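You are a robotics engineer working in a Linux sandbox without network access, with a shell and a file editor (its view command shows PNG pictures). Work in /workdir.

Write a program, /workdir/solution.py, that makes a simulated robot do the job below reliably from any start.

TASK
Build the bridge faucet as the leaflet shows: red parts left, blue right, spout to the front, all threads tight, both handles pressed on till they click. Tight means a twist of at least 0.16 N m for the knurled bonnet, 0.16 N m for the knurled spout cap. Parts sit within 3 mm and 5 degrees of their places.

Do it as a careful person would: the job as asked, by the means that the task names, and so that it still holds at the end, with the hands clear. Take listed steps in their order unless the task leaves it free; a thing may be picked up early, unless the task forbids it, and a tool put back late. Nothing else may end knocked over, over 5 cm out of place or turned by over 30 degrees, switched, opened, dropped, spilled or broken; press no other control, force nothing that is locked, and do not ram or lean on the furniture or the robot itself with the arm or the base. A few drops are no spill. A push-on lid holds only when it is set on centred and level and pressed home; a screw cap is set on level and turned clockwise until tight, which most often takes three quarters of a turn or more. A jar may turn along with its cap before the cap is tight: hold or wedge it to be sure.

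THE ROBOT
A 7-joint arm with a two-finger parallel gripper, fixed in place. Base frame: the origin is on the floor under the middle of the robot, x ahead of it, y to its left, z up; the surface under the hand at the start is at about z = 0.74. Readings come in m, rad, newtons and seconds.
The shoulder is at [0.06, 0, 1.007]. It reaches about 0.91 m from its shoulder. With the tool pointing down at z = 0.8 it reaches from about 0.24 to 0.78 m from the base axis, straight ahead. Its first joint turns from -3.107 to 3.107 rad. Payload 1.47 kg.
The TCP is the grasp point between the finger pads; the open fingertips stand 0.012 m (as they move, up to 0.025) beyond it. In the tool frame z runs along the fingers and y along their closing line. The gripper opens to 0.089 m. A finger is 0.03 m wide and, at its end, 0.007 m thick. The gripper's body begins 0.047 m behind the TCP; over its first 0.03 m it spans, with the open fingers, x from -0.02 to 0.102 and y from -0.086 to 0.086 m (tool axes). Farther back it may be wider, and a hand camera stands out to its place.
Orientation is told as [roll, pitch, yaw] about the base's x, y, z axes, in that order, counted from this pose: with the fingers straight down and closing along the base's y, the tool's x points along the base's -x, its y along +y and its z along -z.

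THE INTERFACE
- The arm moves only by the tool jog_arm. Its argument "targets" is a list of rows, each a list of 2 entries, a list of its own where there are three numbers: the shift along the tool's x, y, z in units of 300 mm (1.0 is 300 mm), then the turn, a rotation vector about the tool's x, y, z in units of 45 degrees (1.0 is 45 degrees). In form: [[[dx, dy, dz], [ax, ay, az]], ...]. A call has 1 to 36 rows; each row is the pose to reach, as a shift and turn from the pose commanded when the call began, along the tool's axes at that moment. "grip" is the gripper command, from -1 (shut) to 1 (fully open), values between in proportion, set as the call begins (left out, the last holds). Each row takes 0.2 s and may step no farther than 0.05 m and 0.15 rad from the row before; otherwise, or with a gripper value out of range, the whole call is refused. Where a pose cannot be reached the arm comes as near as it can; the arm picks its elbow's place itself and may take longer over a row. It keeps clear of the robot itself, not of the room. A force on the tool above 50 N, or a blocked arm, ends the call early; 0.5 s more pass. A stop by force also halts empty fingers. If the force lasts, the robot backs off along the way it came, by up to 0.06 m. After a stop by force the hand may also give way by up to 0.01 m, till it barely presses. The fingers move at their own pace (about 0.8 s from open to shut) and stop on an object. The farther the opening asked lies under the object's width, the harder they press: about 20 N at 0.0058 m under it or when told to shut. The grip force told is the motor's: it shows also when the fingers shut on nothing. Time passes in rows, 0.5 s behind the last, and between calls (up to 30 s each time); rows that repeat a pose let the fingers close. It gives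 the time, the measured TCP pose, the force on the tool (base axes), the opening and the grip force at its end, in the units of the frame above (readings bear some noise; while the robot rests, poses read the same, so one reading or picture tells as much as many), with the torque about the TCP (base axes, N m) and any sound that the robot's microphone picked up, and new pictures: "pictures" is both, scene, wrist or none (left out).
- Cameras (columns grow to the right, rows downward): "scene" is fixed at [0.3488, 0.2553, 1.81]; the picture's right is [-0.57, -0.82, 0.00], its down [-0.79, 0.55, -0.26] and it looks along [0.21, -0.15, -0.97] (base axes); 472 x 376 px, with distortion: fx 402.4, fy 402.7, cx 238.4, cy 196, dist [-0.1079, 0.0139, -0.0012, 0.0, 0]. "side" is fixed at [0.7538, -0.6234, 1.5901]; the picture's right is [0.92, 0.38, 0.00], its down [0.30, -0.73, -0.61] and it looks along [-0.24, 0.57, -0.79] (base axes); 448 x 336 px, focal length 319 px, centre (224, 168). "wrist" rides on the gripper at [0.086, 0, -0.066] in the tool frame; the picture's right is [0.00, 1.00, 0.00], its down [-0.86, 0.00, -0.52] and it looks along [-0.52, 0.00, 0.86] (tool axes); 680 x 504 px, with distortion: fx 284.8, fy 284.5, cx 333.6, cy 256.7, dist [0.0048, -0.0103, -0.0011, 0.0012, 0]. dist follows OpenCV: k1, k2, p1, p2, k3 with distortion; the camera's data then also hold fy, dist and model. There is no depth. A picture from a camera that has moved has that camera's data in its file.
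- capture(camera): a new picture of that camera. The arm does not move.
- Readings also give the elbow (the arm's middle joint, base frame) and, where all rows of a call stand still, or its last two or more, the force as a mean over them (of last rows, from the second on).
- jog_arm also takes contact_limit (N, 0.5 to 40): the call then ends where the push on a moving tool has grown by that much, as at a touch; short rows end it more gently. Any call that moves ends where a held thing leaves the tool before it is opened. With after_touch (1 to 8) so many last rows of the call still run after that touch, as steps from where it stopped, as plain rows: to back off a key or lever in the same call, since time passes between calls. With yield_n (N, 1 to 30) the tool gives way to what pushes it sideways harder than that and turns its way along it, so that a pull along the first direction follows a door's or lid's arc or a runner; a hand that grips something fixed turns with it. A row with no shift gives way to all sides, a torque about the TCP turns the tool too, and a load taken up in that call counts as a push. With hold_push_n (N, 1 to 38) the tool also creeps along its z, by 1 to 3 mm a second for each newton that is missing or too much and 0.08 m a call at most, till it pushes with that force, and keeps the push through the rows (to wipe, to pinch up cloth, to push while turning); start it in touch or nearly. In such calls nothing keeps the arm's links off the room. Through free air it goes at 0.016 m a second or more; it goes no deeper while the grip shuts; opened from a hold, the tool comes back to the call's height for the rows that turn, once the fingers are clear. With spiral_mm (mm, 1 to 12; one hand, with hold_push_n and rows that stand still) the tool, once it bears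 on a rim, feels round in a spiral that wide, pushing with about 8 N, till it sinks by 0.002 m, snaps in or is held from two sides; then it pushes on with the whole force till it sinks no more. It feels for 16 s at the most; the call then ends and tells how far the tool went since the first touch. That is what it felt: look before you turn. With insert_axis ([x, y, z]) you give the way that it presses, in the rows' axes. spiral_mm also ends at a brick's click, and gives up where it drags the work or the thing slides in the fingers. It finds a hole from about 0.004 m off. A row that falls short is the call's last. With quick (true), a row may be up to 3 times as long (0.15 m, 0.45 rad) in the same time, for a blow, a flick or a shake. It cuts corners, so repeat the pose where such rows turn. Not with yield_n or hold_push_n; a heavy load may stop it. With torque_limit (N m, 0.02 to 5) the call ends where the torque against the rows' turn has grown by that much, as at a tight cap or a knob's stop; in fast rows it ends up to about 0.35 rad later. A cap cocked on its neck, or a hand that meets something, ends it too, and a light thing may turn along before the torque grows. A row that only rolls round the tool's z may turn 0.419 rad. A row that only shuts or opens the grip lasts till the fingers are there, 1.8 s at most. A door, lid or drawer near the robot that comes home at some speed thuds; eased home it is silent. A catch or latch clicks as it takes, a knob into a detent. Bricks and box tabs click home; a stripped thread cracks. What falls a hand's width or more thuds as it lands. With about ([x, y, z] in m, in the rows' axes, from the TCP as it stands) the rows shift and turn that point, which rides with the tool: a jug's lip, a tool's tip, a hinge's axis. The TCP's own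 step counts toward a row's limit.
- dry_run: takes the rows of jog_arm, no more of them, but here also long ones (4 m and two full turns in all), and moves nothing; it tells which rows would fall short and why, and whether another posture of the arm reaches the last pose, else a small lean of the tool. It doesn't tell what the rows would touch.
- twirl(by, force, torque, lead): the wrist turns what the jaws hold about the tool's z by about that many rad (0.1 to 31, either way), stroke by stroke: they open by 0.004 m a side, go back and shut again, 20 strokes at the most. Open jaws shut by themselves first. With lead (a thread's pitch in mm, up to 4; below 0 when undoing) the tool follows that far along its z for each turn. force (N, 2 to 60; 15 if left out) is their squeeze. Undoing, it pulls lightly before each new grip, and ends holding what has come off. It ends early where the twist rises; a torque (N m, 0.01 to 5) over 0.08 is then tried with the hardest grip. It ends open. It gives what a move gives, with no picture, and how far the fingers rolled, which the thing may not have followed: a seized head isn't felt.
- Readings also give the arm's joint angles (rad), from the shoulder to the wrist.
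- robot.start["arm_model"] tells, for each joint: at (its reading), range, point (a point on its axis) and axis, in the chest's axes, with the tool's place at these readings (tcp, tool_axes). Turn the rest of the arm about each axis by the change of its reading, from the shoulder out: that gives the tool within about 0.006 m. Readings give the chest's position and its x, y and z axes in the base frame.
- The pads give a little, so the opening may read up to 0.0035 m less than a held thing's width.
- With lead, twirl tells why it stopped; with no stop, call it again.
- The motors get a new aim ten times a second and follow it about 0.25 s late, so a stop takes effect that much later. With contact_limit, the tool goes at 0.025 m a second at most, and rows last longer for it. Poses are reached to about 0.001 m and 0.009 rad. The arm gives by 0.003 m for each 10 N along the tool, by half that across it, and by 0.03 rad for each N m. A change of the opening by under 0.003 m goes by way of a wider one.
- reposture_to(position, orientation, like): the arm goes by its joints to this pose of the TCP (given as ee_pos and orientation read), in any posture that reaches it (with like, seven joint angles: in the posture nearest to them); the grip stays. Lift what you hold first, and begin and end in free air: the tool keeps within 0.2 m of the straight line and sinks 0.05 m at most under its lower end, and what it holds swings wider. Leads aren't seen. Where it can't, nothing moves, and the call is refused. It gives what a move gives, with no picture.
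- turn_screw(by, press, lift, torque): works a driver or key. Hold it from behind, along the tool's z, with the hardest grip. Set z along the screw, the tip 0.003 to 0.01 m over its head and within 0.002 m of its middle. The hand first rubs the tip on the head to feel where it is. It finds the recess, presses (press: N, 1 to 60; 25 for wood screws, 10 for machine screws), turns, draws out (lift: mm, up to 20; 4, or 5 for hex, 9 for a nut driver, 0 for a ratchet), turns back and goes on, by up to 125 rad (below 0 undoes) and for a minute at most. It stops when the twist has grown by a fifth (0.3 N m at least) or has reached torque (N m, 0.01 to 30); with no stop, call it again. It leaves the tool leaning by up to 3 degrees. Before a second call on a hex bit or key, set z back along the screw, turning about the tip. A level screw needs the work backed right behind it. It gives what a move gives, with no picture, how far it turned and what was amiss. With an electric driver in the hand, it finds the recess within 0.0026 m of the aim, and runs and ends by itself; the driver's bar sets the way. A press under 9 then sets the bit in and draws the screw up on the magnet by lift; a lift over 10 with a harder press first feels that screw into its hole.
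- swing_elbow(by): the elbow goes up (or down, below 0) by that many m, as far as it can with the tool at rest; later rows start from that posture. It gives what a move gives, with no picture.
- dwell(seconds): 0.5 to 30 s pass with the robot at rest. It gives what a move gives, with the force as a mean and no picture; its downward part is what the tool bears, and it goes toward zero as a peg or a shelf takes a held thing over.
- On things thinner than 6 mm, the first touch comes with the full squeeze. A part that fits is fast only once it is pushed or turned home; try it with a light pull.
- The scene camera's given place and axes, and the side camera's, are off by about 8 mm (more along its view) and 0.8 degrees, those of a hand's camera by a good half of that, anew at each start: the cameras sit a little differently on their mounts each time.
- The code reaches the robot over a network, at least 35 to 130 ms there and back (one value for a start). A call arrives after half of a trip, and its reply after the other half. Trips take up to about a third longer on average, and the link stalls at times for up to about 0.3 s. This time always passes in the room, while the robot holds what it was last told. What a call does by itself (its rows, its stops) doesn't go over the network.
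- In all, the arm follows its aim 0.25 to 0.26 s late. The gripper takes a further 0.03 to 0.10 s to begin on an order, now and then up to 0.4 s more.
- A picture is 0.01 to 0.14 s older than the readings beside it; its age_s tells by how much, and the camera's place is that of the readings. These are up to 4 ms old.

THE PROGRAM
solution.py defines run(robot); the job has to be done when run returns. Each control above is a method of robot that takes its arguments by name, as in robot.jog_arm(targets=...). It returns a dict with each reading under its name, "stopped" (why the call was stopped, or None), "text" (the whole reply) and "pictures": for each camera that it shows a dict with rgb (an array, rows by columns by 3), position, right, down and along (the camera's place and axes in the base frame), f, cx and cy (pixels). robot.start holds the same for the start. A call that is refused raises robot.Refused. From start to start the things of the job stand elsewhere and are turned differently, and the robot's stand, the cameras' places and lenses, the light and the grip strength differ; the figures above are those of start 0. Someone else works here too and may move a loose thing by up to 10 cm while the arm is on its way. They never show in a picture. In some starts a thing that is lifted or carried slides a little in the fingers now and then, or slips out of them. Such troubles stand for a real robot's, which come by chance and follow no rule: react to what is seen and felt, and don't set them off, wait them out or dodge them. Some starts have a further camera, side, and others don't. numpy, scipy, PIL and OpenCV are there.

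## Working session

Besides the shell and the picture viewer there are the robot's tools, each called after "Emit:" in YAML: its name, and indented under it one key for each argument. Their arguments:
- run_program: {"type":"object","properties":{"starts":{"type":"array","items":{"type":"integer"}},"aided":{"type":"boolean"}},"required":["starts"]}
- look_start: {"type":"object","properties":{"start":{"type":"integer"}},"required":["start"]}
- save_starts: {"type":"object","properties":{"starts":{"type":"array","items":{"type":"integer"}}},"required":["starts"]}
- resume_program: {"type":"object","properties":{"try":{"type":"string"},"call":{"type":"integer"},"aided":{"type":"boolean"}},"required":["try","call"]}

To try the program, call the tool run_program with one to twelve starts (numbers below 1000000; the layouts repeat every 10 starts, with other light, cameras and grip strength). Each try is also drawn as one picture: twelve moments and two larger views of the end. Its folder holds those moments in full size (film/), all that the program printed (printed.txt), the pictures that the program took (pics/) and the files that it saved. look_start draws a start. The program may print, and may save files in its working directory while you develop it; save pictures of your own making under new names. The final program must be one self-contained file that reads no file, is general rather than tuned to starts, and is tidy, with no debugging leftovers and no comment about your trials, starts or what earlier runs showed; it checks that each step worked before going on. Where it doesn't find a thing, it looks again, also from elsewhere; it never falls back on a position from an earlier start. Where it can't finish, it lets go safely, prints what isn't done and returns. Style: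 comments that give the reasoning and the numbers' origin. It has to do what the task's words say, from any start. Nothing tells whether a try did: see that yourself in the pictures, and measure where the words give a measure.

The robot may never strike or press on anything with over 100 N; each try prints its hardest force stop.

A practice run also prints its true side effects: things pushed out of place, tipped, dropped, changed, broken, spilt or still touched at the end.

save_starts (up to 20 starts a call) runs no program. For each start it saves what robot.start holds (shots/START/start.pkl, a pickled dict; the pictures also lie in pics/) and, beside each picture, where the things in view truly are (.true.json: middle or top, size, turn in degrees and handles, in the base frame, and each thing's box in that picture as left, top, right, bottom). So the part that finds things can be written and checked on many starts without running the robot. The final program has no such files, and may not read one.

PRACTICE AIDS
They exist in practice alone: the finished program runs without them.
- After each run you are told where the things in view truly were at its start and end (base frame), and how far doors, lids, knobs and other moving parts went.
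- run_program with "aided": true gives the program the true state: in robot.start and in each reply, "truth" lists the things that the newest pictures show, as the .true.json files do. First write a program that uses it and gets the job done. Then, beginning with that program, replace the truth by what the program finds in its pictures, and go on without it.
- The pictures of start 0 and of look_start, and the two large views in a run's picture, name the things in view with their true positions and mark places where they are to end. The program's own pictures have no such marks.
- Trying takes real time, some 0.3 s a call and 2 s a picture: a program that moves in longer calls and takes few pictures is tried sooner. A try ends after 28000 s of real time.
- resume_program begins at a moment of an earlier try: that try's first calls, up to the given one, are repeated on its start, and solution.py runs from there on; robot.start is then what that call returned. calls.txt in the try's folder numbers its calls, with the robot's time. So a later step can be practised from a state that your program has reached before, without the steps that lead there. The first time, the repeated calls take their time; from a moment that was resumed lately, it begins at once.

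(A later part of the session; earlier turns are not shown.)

```bash
cd /workdir; ls; cat build.sh; wc -l src/*; cat src/1_geometry.py
```

```text
build.sh
dev
pics
runs
shots
solution.py
src
start0
tmp
#!/bin/bash
cd /workdir; cat src/*.py > dev/sol.py
  248 src/1_geometry.py
  282 src/2_vision.py
  197 src/3_scene.py
  151 src/4_arm.py
  206 src/5_planner.py
 1084 total
"""Builds the bridge faucet in the leaflet's order: cartridges, bonnets, collar, spout, cap, handles.

Everything is found with the wrist camera, whose mounting error is first worked out from
its own pictures. Parts are located by fitting their outlines, on the table, in the hand
and on the faucet. Moves are checked against a height map of the table.

Poses are 4 x 4 matrices in metres. Shapes are written in mm, as measured in close
pictures; a part's origin is the middle of its underside and its z is its axis.
"""
import itertools
from dataclasses import dataclass
from functools import cached_property, lru_cache
from types import SimpleNamespace

import cv2
import numpy as np
from scipy.optimize import least_squares
from scipy.spatial.transform import Rotation

MM = 0.001
DEG = np.pi / 180
X, Y, Z = np.eye(3)
inv, norm = np.linalg.inv, np.linalg.norm


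class Trouble(Exception):
    """A step did not work; the caller looks again and retries."""


# ---------------------------------------------------------------- poses

def shift(by):
    pose = np.eye(4)
    pose[:3, 3] = by
    return pose


def turn(rotvec, about=(0, 0, 0)):
    pose = np.eye(4)
    pose[:3, :3] = cv2.Rodrigues(np.array(rotvec, float))[0]
    pose[:3, 3] = about - pose[:3, :3] @ about
    return pose


def place(pose, points):
    return np.asarray(points) @ pose[:3, :3].T + pose[:3, 3]


def rotvec_of(pose):
    return Rotation.from_matrix(pose[:3, :3]).as_rotvec()


def tilt_of(pose):
    return np.arccos(np.clip(pose[2, 2], -1, 1))


def heading_of(vector):
    return np.arctan2(vector[1], vector[0])


def wrap(angle, period=2 * np.pi):
    return (angle + period / 2) % period - period / 2


def unit(vectors):
    return vectors / norm(vectors, axis=-1, keepdims=True)


def line(start, end, step, turn_step=0.12):
    """Evenly spaced poses after start, up to end."""
    way = inv(start) @ end
    rotvec = rotvec_of(way)
    count = max(1, int(np.ceil(max(norm(way[:3, 3]) / step, norm(rotvec) / turn_step))))
    return [start @ shift(way[:3, 3] * k / count) @ turn(rotvec * k / count)
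            for k in range(1, count + 1)]


# ---------------------------------------------------------------- shapes

def lathe(profile, at=(0, 0, 0), rotvec=(0, 0, 0)):
    """Points on a convex turned piece, from its (radius, height) pairs."""
    angle = np.linspace(0, 2 * np.pi, 32, endpoint=False)
    points = [np.c_[r * np.cos(angle), r * np.sin(angle), np.full(32, z)] for r, z in profile]
    return place(shift(at) @ turn(rotvec), np.vstack(points)) * MM


def box(xs, ys, zs):
    return np.array(list(itertools.product(xs, ys, zs))) * MM


def tube(path, radius):
    """Convex pieces of a bent tube whose middle line lies in the y-z plane."""
    rings = [lathe([(radius, 0)], point, X * np.arctan2(-way[1], way[2]))
             for point, way in zip(path, np.gradient(path, axis=0))]
    return [np.vstack(pair) for pair in zip(rings, rings[1:])]


@dataclass(eq=False)
class Hold:
    """A place where a part can be pinched."""
    centre: tuple               # mm
    width: float                # m
    depths: tuple               # how far the fingertips may pass the centre, in mm, best first
    heading: float = 0          # degrees from the part's y to the closing line
    for_fitting: bool = True    # else it only serves to turn the part over

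    def grip(self, slant=0, edge=0, depth=None):
        """The tool's pose in the part's frame: slanted about the closing line, and with the
        centre so far towards the pads' edge."""
        depth = (depth or self.depths[0]) * MM
        return (shift(np.array(self.centre) * MM) @ turn(Z * self.heading * DEG) @ turn(Y * (np.pi + slant))
                @ shift((-edge, 0, depth - fingertip(self.width))))

    @property
    def opening(self):
        return self.width + 16 * MM


@dataclass(eq=False)
class Shape:
    pieces: list                # convex point sets whose union is the thing
    spine: np.ndarray           # points well inside it, in its main colour
    holds: tuple = ()
    mouths: tuple = ()          # rims within the outline: radius, height, and the cosine of the
                                # line of sight with z beyond which they show
    rests: tuple = (0,)         # tilts in degrees in which it can lie, or lean on a board's edge
    lay_downs: tuple = ()       # tilts at which letting go brings it nearer to upright, best first
    period: float = 0           # it looks the same after this turn about z; 0 if it is round

    @cached_property
    def points(self):
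        return np.vstack(self.pieces)

    @cached_property
    def middle(self):
        return self.spine.mean(0)

    @cached_property
    def spins(self):
        return [turn(Z * angle) for angle in np.arange(0, 6.28, self.period or 15 * DEG)]


def spine(*points):
    return np.array(points) * MM


NECK = np.array([(0, -y, 17) for y in (12, 23, 34)]
                + [(0, -43 - 19 * np.sin(a), 36 - 19 * np.cos(a)) for a in np.linspace(0, np.pi / 2, 4)]
                + [(0, -62, z) for z in (46, 58, 70)]
                + [(0, -99 + 37 * np.cos(a), 80 + 37 * np.sin(a)) for a in np.linspace(0, np.pi, 10)]
                + [(0, -136, 63)])
SLAB = box((-135, 135), (-80.5, 35.5), (0, 22))
BOARD = 14 * MM                 # thickness of the boards that parts are laid out on

CARTRIDGE = Shape([lathe([(7.5, 0), (8.5, 1.5), (8.5, 34)]), lathe([(4.8, 34), (4.8, 72.5), (3.3, 74)])],
                  spine((0, 0, 20)), holds=(Hold((0, 0, 52), 9.6 * MM, (10, 6, 4)),), rests=(0, 92))
BONNET = Shape([lathe([(19, 0), (20, 1.5), (20, 16), (18, 25), (15, 31), (9, 34)])],
               spine((0, 0, 16)), holds=(Hold((0, 0, 11), 39 * MM, (7, 4)),),
               mouths=((6.3, 33.5, 0.35), (14.7, 0.3, -0.35), (19, 0, -0.35), (5.7, 30, -0.94)),
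               rests=(0, 25, 60, 95, 148), lay_downs=(0, 15, 30, 90))
COLLAR = Shape([lathe([(15.5, 0), (18, 4), (18, 10), (15.5, 14)])],
               spine((0, 0, 7)), holds=(Hold((0, 0, 8), 35 * MM, (5, 3)),),
               mouths=((9.2, 14, 0.35), (15.5, 14, 0.35), (9.2, 0, -0.35), (15.5, 0, -0.35)),
               rests=(0, 35, 90), lay_downs=(0, 20, 40))
CAP = Shape([lathe([(13, 0), (15, 2), (15, 14), (6.8, 18)]), lathe([(6.8, 18), (9.8, 25), (6.8, 32), (1.5, 36)])],
            spine((0, 0, 13)), holds=(Hold((0, 0, 10), 29.5 * MM, (7, 4)),), mouths=((5, 0, -0.35),),
            rests=(0, 30, 75, 114), lay_downs=(0, 15, 30))
HANDLE = Shape([lathe([(10.6, 0), (13, 29), (12, 30)])]
               + [place(turn(Z * k * np.pi / 2), lathe(profile, (0, 0, 20.5), Y * np.pi / 2)) for k in range(4)
                  for profile in ([(4.4, 9), (4.2, 19.5)], [(4.2, 19.5), (6.5, 23.5), (6.5, 28), (2.5, 31)])],
               spine((0, 0, 18)), rests=(0, 50, 180), lay_downs=(0, 15, 50, 75), period=np.pi / 2,
               holds=(Hold((0, 0, 20.5), 62 * MM, (10, 5)),
                      *(Hold((13, 13, 20.5), 50 * MM, (8, 4), heading, False) for heading in (45, 225))))
# The spout is pinched at its upright neck, over its centre of mass: held by the sleeve it
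# would swing round. The first hold puts the camera over the sleeve; the others are for a
# spout that lies on its side.
SPOUT = Shape([lathe([(16, 0), (16, 40)]), lathe([(11, 51), (11, 63)], (0, -136, 0))] + tube(NECK, 9),
              spine((0, 0, 10), (0, 0, 30), *NECK[1::2]), rests=(0, 90, -90), period=2 * np.pi,
              mouths=((9.2, 40, 0.35), (16, 40, 0.35)),
              holds=(Hold((0, -65, 76), 18 * MM, (10,), -90),
                     *(Hold((0, -62, 62), 18 * MM, (7, 4), heading) for heading in (0, 180))))
# The body's origin is on the table under the riser. The leaflet's view from above has the
# slab's wide side (-y) in front, so left is -x.
BODY = Shape([lathe(profile, (x, 0, 0)) for x in (-100, 100) for profile in (
                 [(28, 20), (28, 23), (12, 34)], [(12, 34), (12, 71)], [(19, 71), (19, 108)],
                 [(13.5, 108), (13.5, 116.5), (12, 118)])]
             + [lathe([(10, -90), (10, 90)], (0, 0, 82), Y * np.pi / 2), lathe([(12, 66), (17, 74), (17, 100)]),
                lathe([(19, 108), (19, 112)]), lathe([(7.7, 112), (7.7, 166)]), lathe([(3.8, 166), (3.8, 178)])],
             spine(*[(x, 0, 82) for x in range(-100, 101, 25)],
                   *[(x, 0, z) for x in (-100, 100) for z in (30, 55)]), period=2 * np.pi)


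@dataclass(eq=False)
class Seat:
    """How a part goes on; heights are those of its underside over the table."""
    top: float                  # it clears what it goes over or into
    entry: float                # the close fit begins
    rest: float                 # it is home, or sits on its thread
    push: float                 # N; a greater push on the way means that it has caught
    thread: float = 0           # how far it sinks in the three turns of its thread


@dataclass(eq=False)
class Part:
    name: str
    shape: Shape
    colour: str
    across: float = 0           # its place along the bridge
    seat: Seat = None
    pose: np.ndarray = None     # where it was last seen or put; None if not known
    fitted: bool = False        # it sits on the faucet

    @property
    def middle(self):
        return place(self.pose, self.shape.middle)


def fingertip(width):
    """How far the fingertips stand beyond the TCP: the fingers swing on 55 mm links, from
    12 mm when fully open to 25 mm at an opening of 18 mm."""
    return np.sqrt((55 * MM) ** 2 - (width / 2 - 9 * MM) ** 2) - 30 * MM


def finger_boxes(width):
    """Pad, shank, knuckle and outer link of both fingers, in the tool frame."""
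    half, tip = width / 2 / MM, fingertip(width) / MM
    finger = [box((-15, 15), (half, half + 7), (tip - 10, tip)),
              box((-15, 15), (half, half + 13), (tip - 40, tip - 10)),
              box((-15, 15), (half, half + 22), (tip - 54, tip - 40)),
              box((-15, 15), (half + 5, half + 36), (tip - 68, tip - 54)),
              box((-7, 7), (half + 5, half + 52), (tip - 100, tip - 68))]
    return finger + [corners * (1, -1, 1) for corners in finger]


PALM = [box((-24, 24), (-54, 54), (-90, -47)), box((-55, 38), (-54, 54), (-175, -90))]
CAMERA_BOXES = [box((70, 110), (-15, 15), (-100, -60)), box((38, 70), (-7, 7), (-125, -92))]


@lru_cache
def hand_points(width):
    """Points on the hand, closer together than the thinnest obstacle is wide."""
    points = []
    for corners in finger_boxes(width) + PALM + CAMERA_BOXES:
        low, high = corners.min(0), corners.max(0)
        ticks = [np.linspace(a, b, int((b - a) / (8 * MM)) + 2) for a, b in zip(low, high)]
        grid = np.array(list(itertools.product(*ticks)))
        points.append(grid[((grid == low) | (grid == high)).any(1)])
    return np.vstack(points)
```

```bash
cd /workdir; cat src/2_vision.py
```

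```text
# ---------------------------------------------------------------- pictures

def ramp(value, low, high):
    return np.clip((value - low) / (high - low), 0, 1)


def chroma(rgb):
    """log(R/G) and log(G/B), which hardly change with brightness; the 8 tames dark noise."""
    logs = np.log(rgb.astype(np.float32) + 8)
    return logs[..., :2] - logs[..., 1:]


def sample(image, pixels):
    return cv2.remap(image, pixels.astype(np.float32), None, cv2.INTER_LINEAR,
                     borderMode=cv2.BORDER_REPLICATE)


@dataclass
class Camera:
    """What is learnt about the wrist camera at this start."""
    error: np.ndarray           # its true pose in the frame of the told one
    wood: np.ndarray            # chroma of the table; other colours are counted from it


class View:
    """A wrist picture, taken at rest."""

    def __init__(self, picture, camera, tool, width):
        self.rgb, self.camera, self.tool, self.width = picture["rgb"], camera, tool, width
        self.told = shift(picture["position"])
        axes = np.column_stack([picture["right"], picture["down"], picture["along"]])
        self.told[:3, :3] = Rotation.from_matrix(axes).as_matrix()
        self.focal = np.array([picture["f"], picture.get("fy", picture["f"])])
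        self.centre = np.array([picture["cx"], picture["cy"]]) - 0.5     # as array indices
        self.dist = np.array(picture.get("dist", np.zeros(5)), float)
        self.size = np.array(self.rgb.shape[1::-1])

    @property
    def eye(self):
        return self.told @ self.camera.error

    def project(self, points):
        eye = self.eye
        local = (points - eye[:3, 3]) @ eye[:3, :3]
        depth = np.maximum(local[..., 2], 0.005)
        x, y = local[..., 0] / depth, local[..., 1] / depth
        k1, k2, p1, p2, k3 = self.dist
        r2 = np.minimum(x * x + y * y, 3)       # the polynomial holds only up to the picture's corners
        gain = 1 + r2 * (k1 + r2 * (k2 + r2 * k3)) + np.clip(2 * p1 * y + 2 * p2 * x, -0.1, 0.1)
        return np.stack([x * gain + p2 * r2, y * gain + p1 * r2], -1) * self.focal + self.centre

    def rays(self, pixels):
        """Unit rays in the camera's frame."""
        flat = cv2.undistortPoints(((pixels - self.centre) / self.focal)[:, None], np.eye(3), self.dist)
        return unit(np.c_[flat[:, 0], np.ones(len(flat))])

    def paint(self, mask, pieces, pose):
        for piece in pieces:
            pixels = self.project(place(pose, piece)).round().astype(np.int32)
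            cv2.fillConvexPoly(mask, cv2.convexHull(pixels), 1)

    def unhidden(self, behind_hand=True, others=()):
        """1 where neither the hand, nor the other parts, nor the picture's border hide things."""
        hidden = np.ones(self.rgb.shape[:2], np.uint8)
        hidden[1:-1, 1:-1] = 0
        self.paint(hidden, PALM[:1] + (finger_boxes(self.width) if behind_hand else []), self.tool)
        for part in others:
            self.paint(hidden, part.shape.pieces, part.pose)
        return 1 - cv2.dilate(hidden, np.ones((7, 7))).astype(np.float32)

    def shows(self, point):
        return sample(self.unhidden(), self.project(point)[None, None])[0, 0] > 0.9

    @cached_property
    def colours(self):
        """How much each pixel looks like each material, from 0 to 1.

        Counted from the wood's chroma, brass lies near (0.05, 0.4), red (0.8, -0.1), blue
        (-0.45, -0.7), the boards (-0.29, -0.26) and white (-0.15, -0.15). Shade and glare
        move wood along the line b = 1.3 a. The ramps lie midway between these clusters.
        """
        rgb = cv2.GaussianBlur(self.rgb.astype(np.float32), (0, 0), 0.6)
        a, b = np.moveaxis(chroma(rgb) - self.camera.wood, -1, 0)
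        yellow = b - 1.3 * a
        # White has no colour of its own: it has far more blue light than its surroundings.
        around = cv2.medianBlur(np.ascontiguousarray(self.rgb[..., 2]), 71)
        bright = np.log((rgb[..., 2] + 8) / (around.astype(np.float32) + 8))
        return {
            "brass": ramp(yellow, 0.1, 0.26) * ramp(b, -0.16, -0.04),
            "glint": ramp(rgb[..., 1], 215, 240) * ramp(bright, -0.1, 0.1) * ramp(b, -0.36, -0.28),
            "red": ramp(a - np.maximum(b, 0), 0.15, 0.4),
            "blue": ramp(-b, 0.36, 0.52),
            "white": ramp(bright, 0.08, 0.3) * ramp(-b, 0.02, 0.1) * ramp(b, -0.36, -0.28),
            "board": ramp(-a, 0.2, 0.25) * ramp(b, -0.42, -0.34) * ramp(-b, 0.14, 0.2),
            "wood": ramp(a, -0.1, -0.05) * ramp(-abs(yellow), -0.2, -0.12),
            "peg": ramp(a, -0.15, 0),
        }

    @cached_property
    def contrast(self):
        """Channels in which edges are sought; colour counts more than light, which shadows share."""
        r, g, b = np.moveaxis(self.rgb.astype(np.float32), -1, 0)
        return np.dstack([(r + g + b) / 3, 2.5 * (r - g), 2.5 * (g - b)])

    @cached_property
    def features(self):
        grey = cv2.cvtColor(self.rgb, cv2.COLOR_RGB2GRAY)
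        sift = cv2.SIFT_create(2500, contrastThreshold=0.01)
        points, descriptors = sift.detectAndCompute(grey, self.unhidden().astype(np.uint8))
        # SIFT doubles the picture first, which puts its points a quarter pixel too far.
        return self.rays(np.array([point.pt for point in points]) - 0.25), descriptors


def calibrate(views):
    """The camera's mounting error, at which the rays to a feature seen in two views meet,
    and those features' places."""
    pairs, rays = [], []
    for i, j in itertools.combinations(range(len(views)), 2):
        (rays_i, marks_i), (rays_j, marks_j) = views[i].features, views[j].features
        for best, second in cv2.BFMatcher().knnMatch(marks_i, marks_j, k=2):
            if best.distance < 0.7 * second.distance:
                pairs.append((i, j))
                rays.append((rays_i[best.queryIdx], rays_j[best.trainIdx]))
    if len(pairs) < 200:
        raise Trouble("too few features to calibrate the camera")
    pairs, rays = np.array(pairs), np.array(rays)
    told = np.array([view.told for view in views])

    def meet(error, chosen):
        eyes = (told @ shift(error[:3]) @ turn(error[3:]))[pairs[chosen]]
        first, second = np.einsum("nkij,nkj->kni", eyes[..., :3, :3], rays[chosen])
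        base, across = eyes[:, 1, :3, 3] - eyes[:, 0, :3, 3], np.cross(first, second)
        sine = norm(across, axis=1) + 1e-9
        depths = [(np.cross(base, ray) * across).sum(1) / sine ** 2 for ray in (second, first)]
        miss = (base * across).sum(1) / sine / np.hypot(*depths) * views[0].focal[0]
        sound = (sine > 0.15) & (np.minimum(*depths) > 0.1) & (np.maximum(*depths) < 1)
        return miss, eyes[:, 0, :3, 3] + first * depths[0][:, None], sound

    error = np.zeros(6)
    for gate in (16, 3, 0.8):       # px; false matches drop out as the estimate sharpens
        miss, _, sound = meet(error, slice(None))
        chosen = sound & (abs(miss) < gate)
        error = least_squares(lambda guess: meet(guess, chosen)[0], error,
                              loss="cauchy", f_scale=gate / 4, x_scale=0.01).x
    return shift(error[:3]) @ turn(error[3:]), meet(error, chosen)[1]


# ---------------------------------------------------------------- fitting outlines

def trace(pixels, points, gap):
    """Evenly spaced points on the convex hull of a projected point set, with outward normals."""
    order = cv2.convexHull(pixels.astype(np.float32), returnPoints=False)[:, 0]
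    order = np.append(order, order[0])
    sides = np.diff(pixels[order], axis=0)
    lengths = norm(sides, axis=1) + 1e-9
    ends = np.cumsum(lengths)
    along = np.arange(0, ends[-1], gap)
    side = np.searchsorted(ends, along)
    share = ((ends[side] - along) / lengths[side])[:, None]
    return (points[order[side]] * share + points[order[side + 1]] * (1 - share),
            sides[side, ::-1] * (1, -1) / lengths[side, None], pixels[order])


def outline(shape, pose, view):
    """Points on the silhouette and on the mouths that face the camera, their normals in the
    picture, and which of them are on the silhouette."""
    points = place(pose, shape.points)
    pixels = view.project(points).clip(-50, view.size + 50)
    corner, span = pixels.min(0) - 3, np.ptp(pixels, axis=0) + 7
    gap = max(1.5, span.max() / 60)
    cuts = np.cumsum([len(piece) for piece in shape.pieces])[:-1]
    traced = [trace(*piece, gap) for piece in zip(np.split(pixels, cuts), np.split(points, cuts))]
    mask = np.zeros((span[::-1] * 3).astype(int), np.uint8)       # thirds of a pixel
    for _, _, hull in traced:
        cv2.fillConvexPoly(mask, ((hull - corner) * 3).round().astype(np.int32), 1)
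    points, normals = (np.vstack([piece[k] for piece in traced]) for k in (0, 1))
    outside = sample(mask, ((view.project(points) + 0.7 * normals - corner) * 3)[None])[0] == 0
    points, normals = points[outside], normals[outside]
    count = len(points)
    for radius, height, cosine in shape.mouths:
        ring = place(pose, lathe([(radius, height)]))
        if unit(view.eye[:3, 3] - ring.mean(0)) @ pose[:3, 2] / cosine > 1:
            more, more_normals, _ = trace(view.project(ring), ring, gap)
            points, normals = np.vstack([points, more]), np.vstack([normals, more_normals])
    return points, normals, np.arange(len(points)) < count


ANY_WAY = (1, 1, 1, 1, 1, 1)        # how freely a fit may shift and turn along x, y, z
UPRIGHT = (1, 1, 1, 0, 0, 1)
RESTING = (1, 1, 0, 0, 0, 1)


class Fitter:
    """Fits a part's outline to a few views."""

    def __init__(self, part, views, others=(), held=False):
        self.shape, self.views, self.held = part.shape, views, held
        self.loose = not (held or part.fitted)
        colours = [part.colour]
        if part.colour == "brass" or part.shape is CARTRIDGE:       # a cartridge's stem is brass
            colours += ["brass", "glint"]
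        self.inside = [np.max([view.colours[colour] for colour in colours], 0) for view in views]
        self.unhidden = [view.unhidden(not held, others) for view in views]

    def edges(self, pose, reach):
        """For each view that shows the outline, its visible points and the strength of an edge
        at every quarter pixel within reach along their normals."""
        for index, view in enumerate(self.views):
            points, normals, outer = outline(self.shape, pose, view)
            if len(points) < 8:
                continue
            pixels = view.project(points)
            seen = sample(self.unhidden[index], pixels[None])[0] > 0.9
            share = seen.mean()
            if self.shape is CARTRIDGE and not self.held and tilt_of(pose) < 20 * DEG:
                seen &= points[:, 2] > pose[2, 3] + 21 * MM         # its foot is in a holder or a post
            if (seen & outer).sum() < 8:
                continue
            steps = np.arange(-reach - 3, reach + 3.1, 0.25)
            across = pixels[seen, None] + normals[seen, None] * steps[:, None]
            profile = sample(view.contrast, across)
            # The change over 1.5 px, against the brightness there ...
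            change = norm(profile[:, 15:-9] - profile[:, 9:-15], axis=2) / (profile[..., 0].mean(1)[:, None] + 30)
            # ... and the part's colour in the 3 px inside less that in the 3 px outside.
            colour = sample(self.inside[index], across)
            total = np.cumsum(colour, axis=1)
            drop = (total[:, 11:-13] + total[:, 12:-12] - total[:, :-24] - total[:, 23:-1]) / 11
            yield SimpleNamespace(view=view, share=share, points=points[seen], normals=normals[seen],
                                  outer=outer[seen], steps=steps[12:-12], colour=colour,
                                  strength=np.tanh(change) + 0.6 * drop * outer[seen, None])

    def refine(self, pose, reaches=(10, 8, 5, 4, 3, 2), freedom=ANY_WAY, frame=np.eye(4)):
        """Robust Gauss-Newton steps that move the outline onto the edges. Freedom is told
        along the axes of frame; a unit step is 1 mm or 0.04 rad."""
        axes = frame[:3, :3].T
        scale = np.array(freedom) * np.repeat([MM, 0.04], 3)
        for reach in reaches:
            pivot, rows, misses, weights = place(pose, self.shape.middle), [], [], []
            for edge in self.edges(pose, reach):
                points, project = edge.points, edge.view.project
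                moves = np.concatenate([np.broadcast_to(axes[:, None], (3, *points.shape)),
                                        np.cross(axes[:, None], points - pivot)]) * scale[:, None, None]
                rows.append(((project(points + moves) - project(points)) * edge.normals).sum(2).T)
                misses.append(edge.steps[edge.strength.argmax(1)])
                weights.append(ramp(edge.strength.max(1), 0.08, 0.4))
            if not rows:
                break
            rows, misses, weights = np.vstack(rows), np.concatenate(misses), np.concatenate(weights)
            step = np.zeros(6)
            for spread in (reach, reach / 2, reach / 4, reach / 4, reach / 4):
                weighted = rows.T * weights / (1 + ((misses - rows @ step) / spread) ** 2)
                step = np.linalg.solve(weighted @ rows + 0.2 * reach * np.eye(6), weighted @ misses)
            step = step * scale
            pose = shift(step[:3] @ axes) @ turn(step[3:] @ axes, pivot) @ pose
        return pose

    def score(self, pose):
        """About the share of the silhouette that lies on an edge; a third does by chance. Mouths
        add to it or take from it, and a loose part must stand out in its own colour."""
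        hits, colour, seen = 0, 0, 0
        for edge in self.edges(pose, 4):
            near = edge.strength[:, abs(edge.steps) <= 0.75].max(1)
            hit = ramp(near / (edge.strength.max(1) + 1e-6), 0.6, 0.9) * ramp(near, 0.08, 0.2)
            hits += edge.share * (hit[edge.outer].sum() + 1.5 * (hit[~edge.outer] - 0.4).sum()) / len(hit) \
                * (len(hit) / edge.outer.sum()) ** 0.7
            colour += edge.share * (edge.colour[edge.outer, 8:24].mean() - edge.colour[edge.outer, -20:].mean())
            seen += edge.share
        if not seen:
            return 0
        stands_out = ramp(colour / seen, -0.05, 0.35) if self.loose else 1
        return hits / max(seen, 0.6 * min(len(self.views), 2)) * stands_out

    def best(self, guesses, freedom=ANY_WAY, frame=np.eye(4), doubt=lambda pose: 0):
        """The best score, less the doubt about its pose, that the guesses lead to, and that pose."""
        # The first steps only shift, lest a guess that is merely off lose its orientation.
        shifts = np.multiply(freedom, (1, 1, 1, 0.1, 0.1, 0.3))
        rough = [self.refine(self.refine(pose, (10, 7), shifts, frame), (5, 4), freedom, frame) for pose in guesses]
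        rough.sort(key=self.score, reverse=True)
        fine = [self.refine(pose, (5, 3, 3, 2, 2), freedom, frame) for pose in rough[:6]]
        return max(((self.score(pose) - doubt(pose), pose) for pose in fine), key=lambda pair: pair[0])
```

```bash
cd /workdir; cat src/3_scene.py
```

```text
# ---------------------------------------------------------------- the table

class Grid:
    """Cells over the table: all that the arm can reach in front of it, and a rim beyond."""

    def __init__(self, cell):
        self.cell, self.corner = cell, np.array([0.1, -0.95])
        self.shape = (round(1.0 / cell), round(1.9 / cell))
        self.xy = np.moveaxis(np.indices(self.shape), 0, -1) * cell + self.corner

    def index(self, points):
        cells = ((points[..., :2] - self.corner) / self.cell).round().astype(int)
        return tuple(np.moveaxis(cells.clip(0, np.array(self.shape) - 1), -1, 0))

    def polygon(self, points):
        """The footprint of a convex point set, for OpenCV's drawing."""
        return cv2.convexHull(np.column_stack(self.index(points)[::-1]).astype(np.int32))

    def disc(self, radius):
        return cv2.getStructuringElement(cv2.MORPH_ELLIPSE, (2 * round(radius / self.cell) + 1,) * 2)

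    def votes(self, views, colour, heights, others=()):
        """For each height, the colour's mean over the views that see a cell there. It is high
        only where the views agree; one view alone counts half."""
        total = np.zeros((len(heights), *self.shape, 2), np.float32)
        for view in views:
            unhidden = view.unhidden(others=others)
            image = np.dstack([view.colours[colour] * unhidden, unhidden])
            for level, height in zip(total, heights):
                level += sample(image, view.project(np.dstack([self.xy, np.broadcast_to(height, self.shape)])))
        return total[..., 0] / np.maximum(total[..., 1], 2)


COARSE, FINE = Grid(4 * MM), Grid(2 * MM)


def wider_than(mask, width):
    return cv2.morphologyEx(mask.astype(np.uint8), cv2.MORPH_OPEN, FINE.disc(width / 2))


def stand_on(heights, pieces, pose):
    """Raises a height map to the tops of these pieces."""
    layer = np.zeros_like(heights)
    for points in sorted((place(pose, piece) for piece in pieces), key=lambda points: points[:, 2].max()):
        cv2.fillConvexPoly(layer, FINE.polygon(points), points[:, 2].max())
    return np.maximum(heights, layer)


class Scene:
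    """Where the faucet body, the parts and the obstacles are."""

    def __init__(self, parts):
        self.parts, self.body = parts, Part("faucet body", BODY, "brass", fitted=True)
        self.table = 0.74                                           # as told; measured later
        self.ground = np.full(FINE.shape, self.table, np.float32)   # table, boards and slab
        self.furniture = self.ground + 0.2                          # with pegs, leaflet and walls

    def known(self, but=None):
        return [part for part in [self.body, *self.parts] if part.pose is not None and part is not but]

    def heights(self, but=None):
        heights = self.furniture
        for part in self.known(but):
            heights = stand_on(heights, part.shape.pieces, part.pose)
        return heights

    def lay(self, shape, turned, spot):
        """The pose of a shape that is turned so and rests on the ground with its middle over spot."""
        pose = turned @ shift(-shape.middle)
        lowest = place(pose, shape.points)[:, 2].min()
        return shift(np.append(spot[:2], self.ground[FINE.index(spot)] - lowest)) @ pose

    def ways_to_lie(self, shape, spot):
        for tilt in shape.rests:
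            if tilt % 180:      # a tipped handle lies on two arms, hence the 45 degrees
                turns = [turn(Z * heading * DEG) @ turn(Y * tilt * DEG) @ turn(Z * 45 * DEG)
                         for heading in range(0, 360, 30 if shape is CARTRIDGE else 45)]
            else:
                turns = [turn(Z * heading * DEG) @ turn(Y * tilt * DEG)
                         for heading in ((0, 30, 60) if shape.period else (0,))]
            yield from (self.lay(shape, turned, spot) for turned in turns)

    def fit_loose(self, part, views, guesses):
        """The best score and pose of a part that should neither float nor sink into the ground."""
        low, high = cv2.erode(self.ground, FINE.disc(4 * MM)), cv2.dilate(self.ground, FINE.disc(4 * MM))

        def doubt(pose):
            points = place(pose, part.shape.points)
            cells = FINE.index(points)
            off = max((points[:, 2] - high[cells]).min(), (low[cells] - points[:, 2]).max())
            return 0.15 * ramp(off, 1.5 * MM, 5 * MM)

        fitter = Fitter(part, views, self.known(part))
        score, pose = fitter.best(guesses, doubt=doubt)
        if part.shape is COLLAR and pose[2, 2] < 0:         # both its faces are alike
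            pose = pose @ turn(X * np.pi, COLLAR.middle)
        if part.shape is not SPOUT and tilt_of(pose) < 20 * DEG:
            # Standing flat is by far the likeliest, and pins down three of the six numbers.
            upright = self.lay(part.shape, turn(Z * heading_of(pose[:, 0])), place(pose, part.shape.middle))
            flat = fitter.best([upright], RESTING)
            if flat[0] > score - 0.08:
                return flat
        return score, pose

    def seat_of(self, part, height):
        return self.body.pose @ shift((part.across, 0, height))

    def spots(self, part, views):
        """Likely places of a small part, best first: its colour, just over the ground."""
        cells = FINE.index(COARSE.xy)
        level = self.ground[cells] + min(part.shape.middle[2], 14 * MM)
        votes = COARSE.votes(views, part.colour, [level], self.known(part))[0]
        votes = cv2.GaussianBlur(votes ** 2 * (cv2.dilate(self.furniture[cells], COARSE.disc(0.008)) < self.table + 0.05), (0, 0), 2)
        peaks = np.argwhere((votes == cv2.dilate(votes, COARSE.disc(0.02))) & (votes > 0.04))
        peaks = sorted(map(tuple, peaks), key=lambda peak: -votes[peak])[:5]
        return [np.append(COARSE.xy[peak], level[peak]) for peak in peaks]

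    def sweeps(self, part, views):
        """Likely poses of a long part: where its spine, lying in any way, meets most colour."""
        levels = np.arange(0.01, 0.14, 0.01)
        volume = COARSE.votes(views, part.colour, self.table + levels, self.known(part)) ** 2
        found = []
        for tilt, heading in itertools.product(part.shape.rests, range(0, 360, 5)):
            turned = turn(Z * heading * DEG) @ turn(Y * tilt * DEG)
            lowest = min(0, place(turned, part.shape.points)[:, 2].min())
            for support in (0,) if part is self.body else (0, BOARD):
                pose = shift(Z * (support - lowest)) @ turned
                match = sum(np.roll(volume[abs(levels - point[2]).argmin()],
                                    -(point[:2] / COARSE.cell).round().astype(int), (0, 1))
                            for point in place(pose, part.shape.spine))
                cell = np.unravel_index(match.argmax(), match.shape)
                found.append((match.max(), shift(np.append(COARSE.xy[cell], self.table)) @ pose))
        return [pose for _, pose in sorted(found, key=lambda pair: -pair[0])[:4]]

    def candidates(self, part, views):
        """Scores and poses that the part may have, best first, apart from what known parts explain."""
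        if len(part.shape.spine) > 1:
            return [self.fit_loose(part, views, self.sweeps(part, views))]
        found = []
        for spot in self.spots(part, views):
            nearest = sorted((view for view in views if view.shows(spot)),
                             key=lambda view: norm(view.eye[:3, 3] - spot))[:3]
            found.append(self.fit_loose(part, nearest, self.ways_to_lie(part.shape, spot)))
        return sorted(found, key=lambda pair: -pair[0])

    def find_body(self, views):
        """The brass is the same from both sides, so the slab's speckles tell where the front is."""
        def speckle(pose):
            strip = place(pose, np.mgrid[-120:120:2, -76:-44:2, 20:21].reshape(3, -1).T * MM)
            return sum(np.median(abs(np.diff(sample(view.contrast, view.project(strip)[None])[0, :, 0])))
                       for view in views)

        score, pose = Fitter(self.body, views).best(self.sweeps(self.body, views), UPRIGHT)
        return score, max(pose, pose @ turn(Z * np.pi), key=speckle)

    def map_ground(self, views):
        """The boards are the large blue-grey rectangles. What is wider than a part and no view
        shows as table, board or slab is taken to be tall."""
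        ground = np.full(FINE.shape, self.table, np.float32)
        boards = wider_than(FINE.votes(views, "board", [self.table + BOARD], self.known())[0] > 0.45, 0.016)
        for contour in cv2.findContours(boards, cv2.RETR_EXTERNAL, cv2.CHAIN_APPROX_SIMPLE)[0]:
            if cv2.contourArea(contour) * FINE.cell ** 2 > 0.01:
                corners = cv2.boxPoints(cv2.minAreaRect(contour)).round().astype(np.int32)
                cv2.fillConvexPoly(ground, corners, self.table + BOARD)
        self.furniture = self.ground = stand_on(ground, [SLAB], self.body.pose)
        covered = cv2.dilate(self.heights(), FINE.disc(0.012)) > self.table + MM
        bare = FINE.votes(views, "wood", [self.table], self.known())[0] > 0.25
        own_stand = norm(FINE.xy, axis=2) < 0.42
        _, patches = cv2.connectedComponents(wider_than(bare | covered | own_stand, 0.03))
        tall = wider_than(patches != patches[FINE.index(self.body.pose[:3, 3])], 0.07)
        # The leaflet leans back by 20 degrees; 16 are granted to whatever faces the robot.
        rise = np.zeros_like(ground)
        for row in range(1, len(rise)):
            rise[row] = tall[row] * (rise[row - 1] + FINE.cell / np.tan(16 * DEG))
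        self.furniture = self.ground + rise + tall * np.float32(0.05)

    def map_pegs(self, views):
        """The boards carry wooden holders and pegs, up to 12 mm or up to 34 mm high."""
        on_board = (abs(self.ground - self.table - BOARD) < MM).astype(np.uint8)
        low, high = FINE.votes(views, "peg", self.table + BOARD + np.array([0.008, 0.022]), self.known()) > 0.55
        pegs = cv2.erode(on_board, FINE.disc(0.014)) * low * np.where(high, 0.035, 0.013).astype(np.float32)
        self.furniture = np.maximum(self.furniture, self.ground + cv2.dilate(pegs, FINE.disc(0.002)))

    def free_spots(self, part):
        """Level places within easy reach and clear of other things, best first."""
        heights = self.heights(part)
        steps = cv2.morphologyEx(heights, cv2.MORPH_GRADIENT, FINE.disc(FINE.cell)) > MM
        level, clear = (cv2.distanceTransform(mask.astype(np.uint8), cv2.DIST_L2, 3) * FINE.cell
                        for mask in (~steps, heights < self.table + 0.06))
        merit = np.minimum(level, 0.1) + 0.5 * np.minimum(clear, 0.25) - 0.5 * abs(norm(FINE.xy, axis=2) - 0.5)
        merit[(FINE.xy[..., 0] < 0.4) | (abs(FINE.xy[..., 1]) > 0.4)] = -1      # well inside the table
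        for _ in range(3):
            spot = FINE.xy[np.unravel_index(merit.argmax(), FINE.shape)]
            merit[norm(FINE.xy - spot, axis=2) < 0.12] = -1
            yield spot
```

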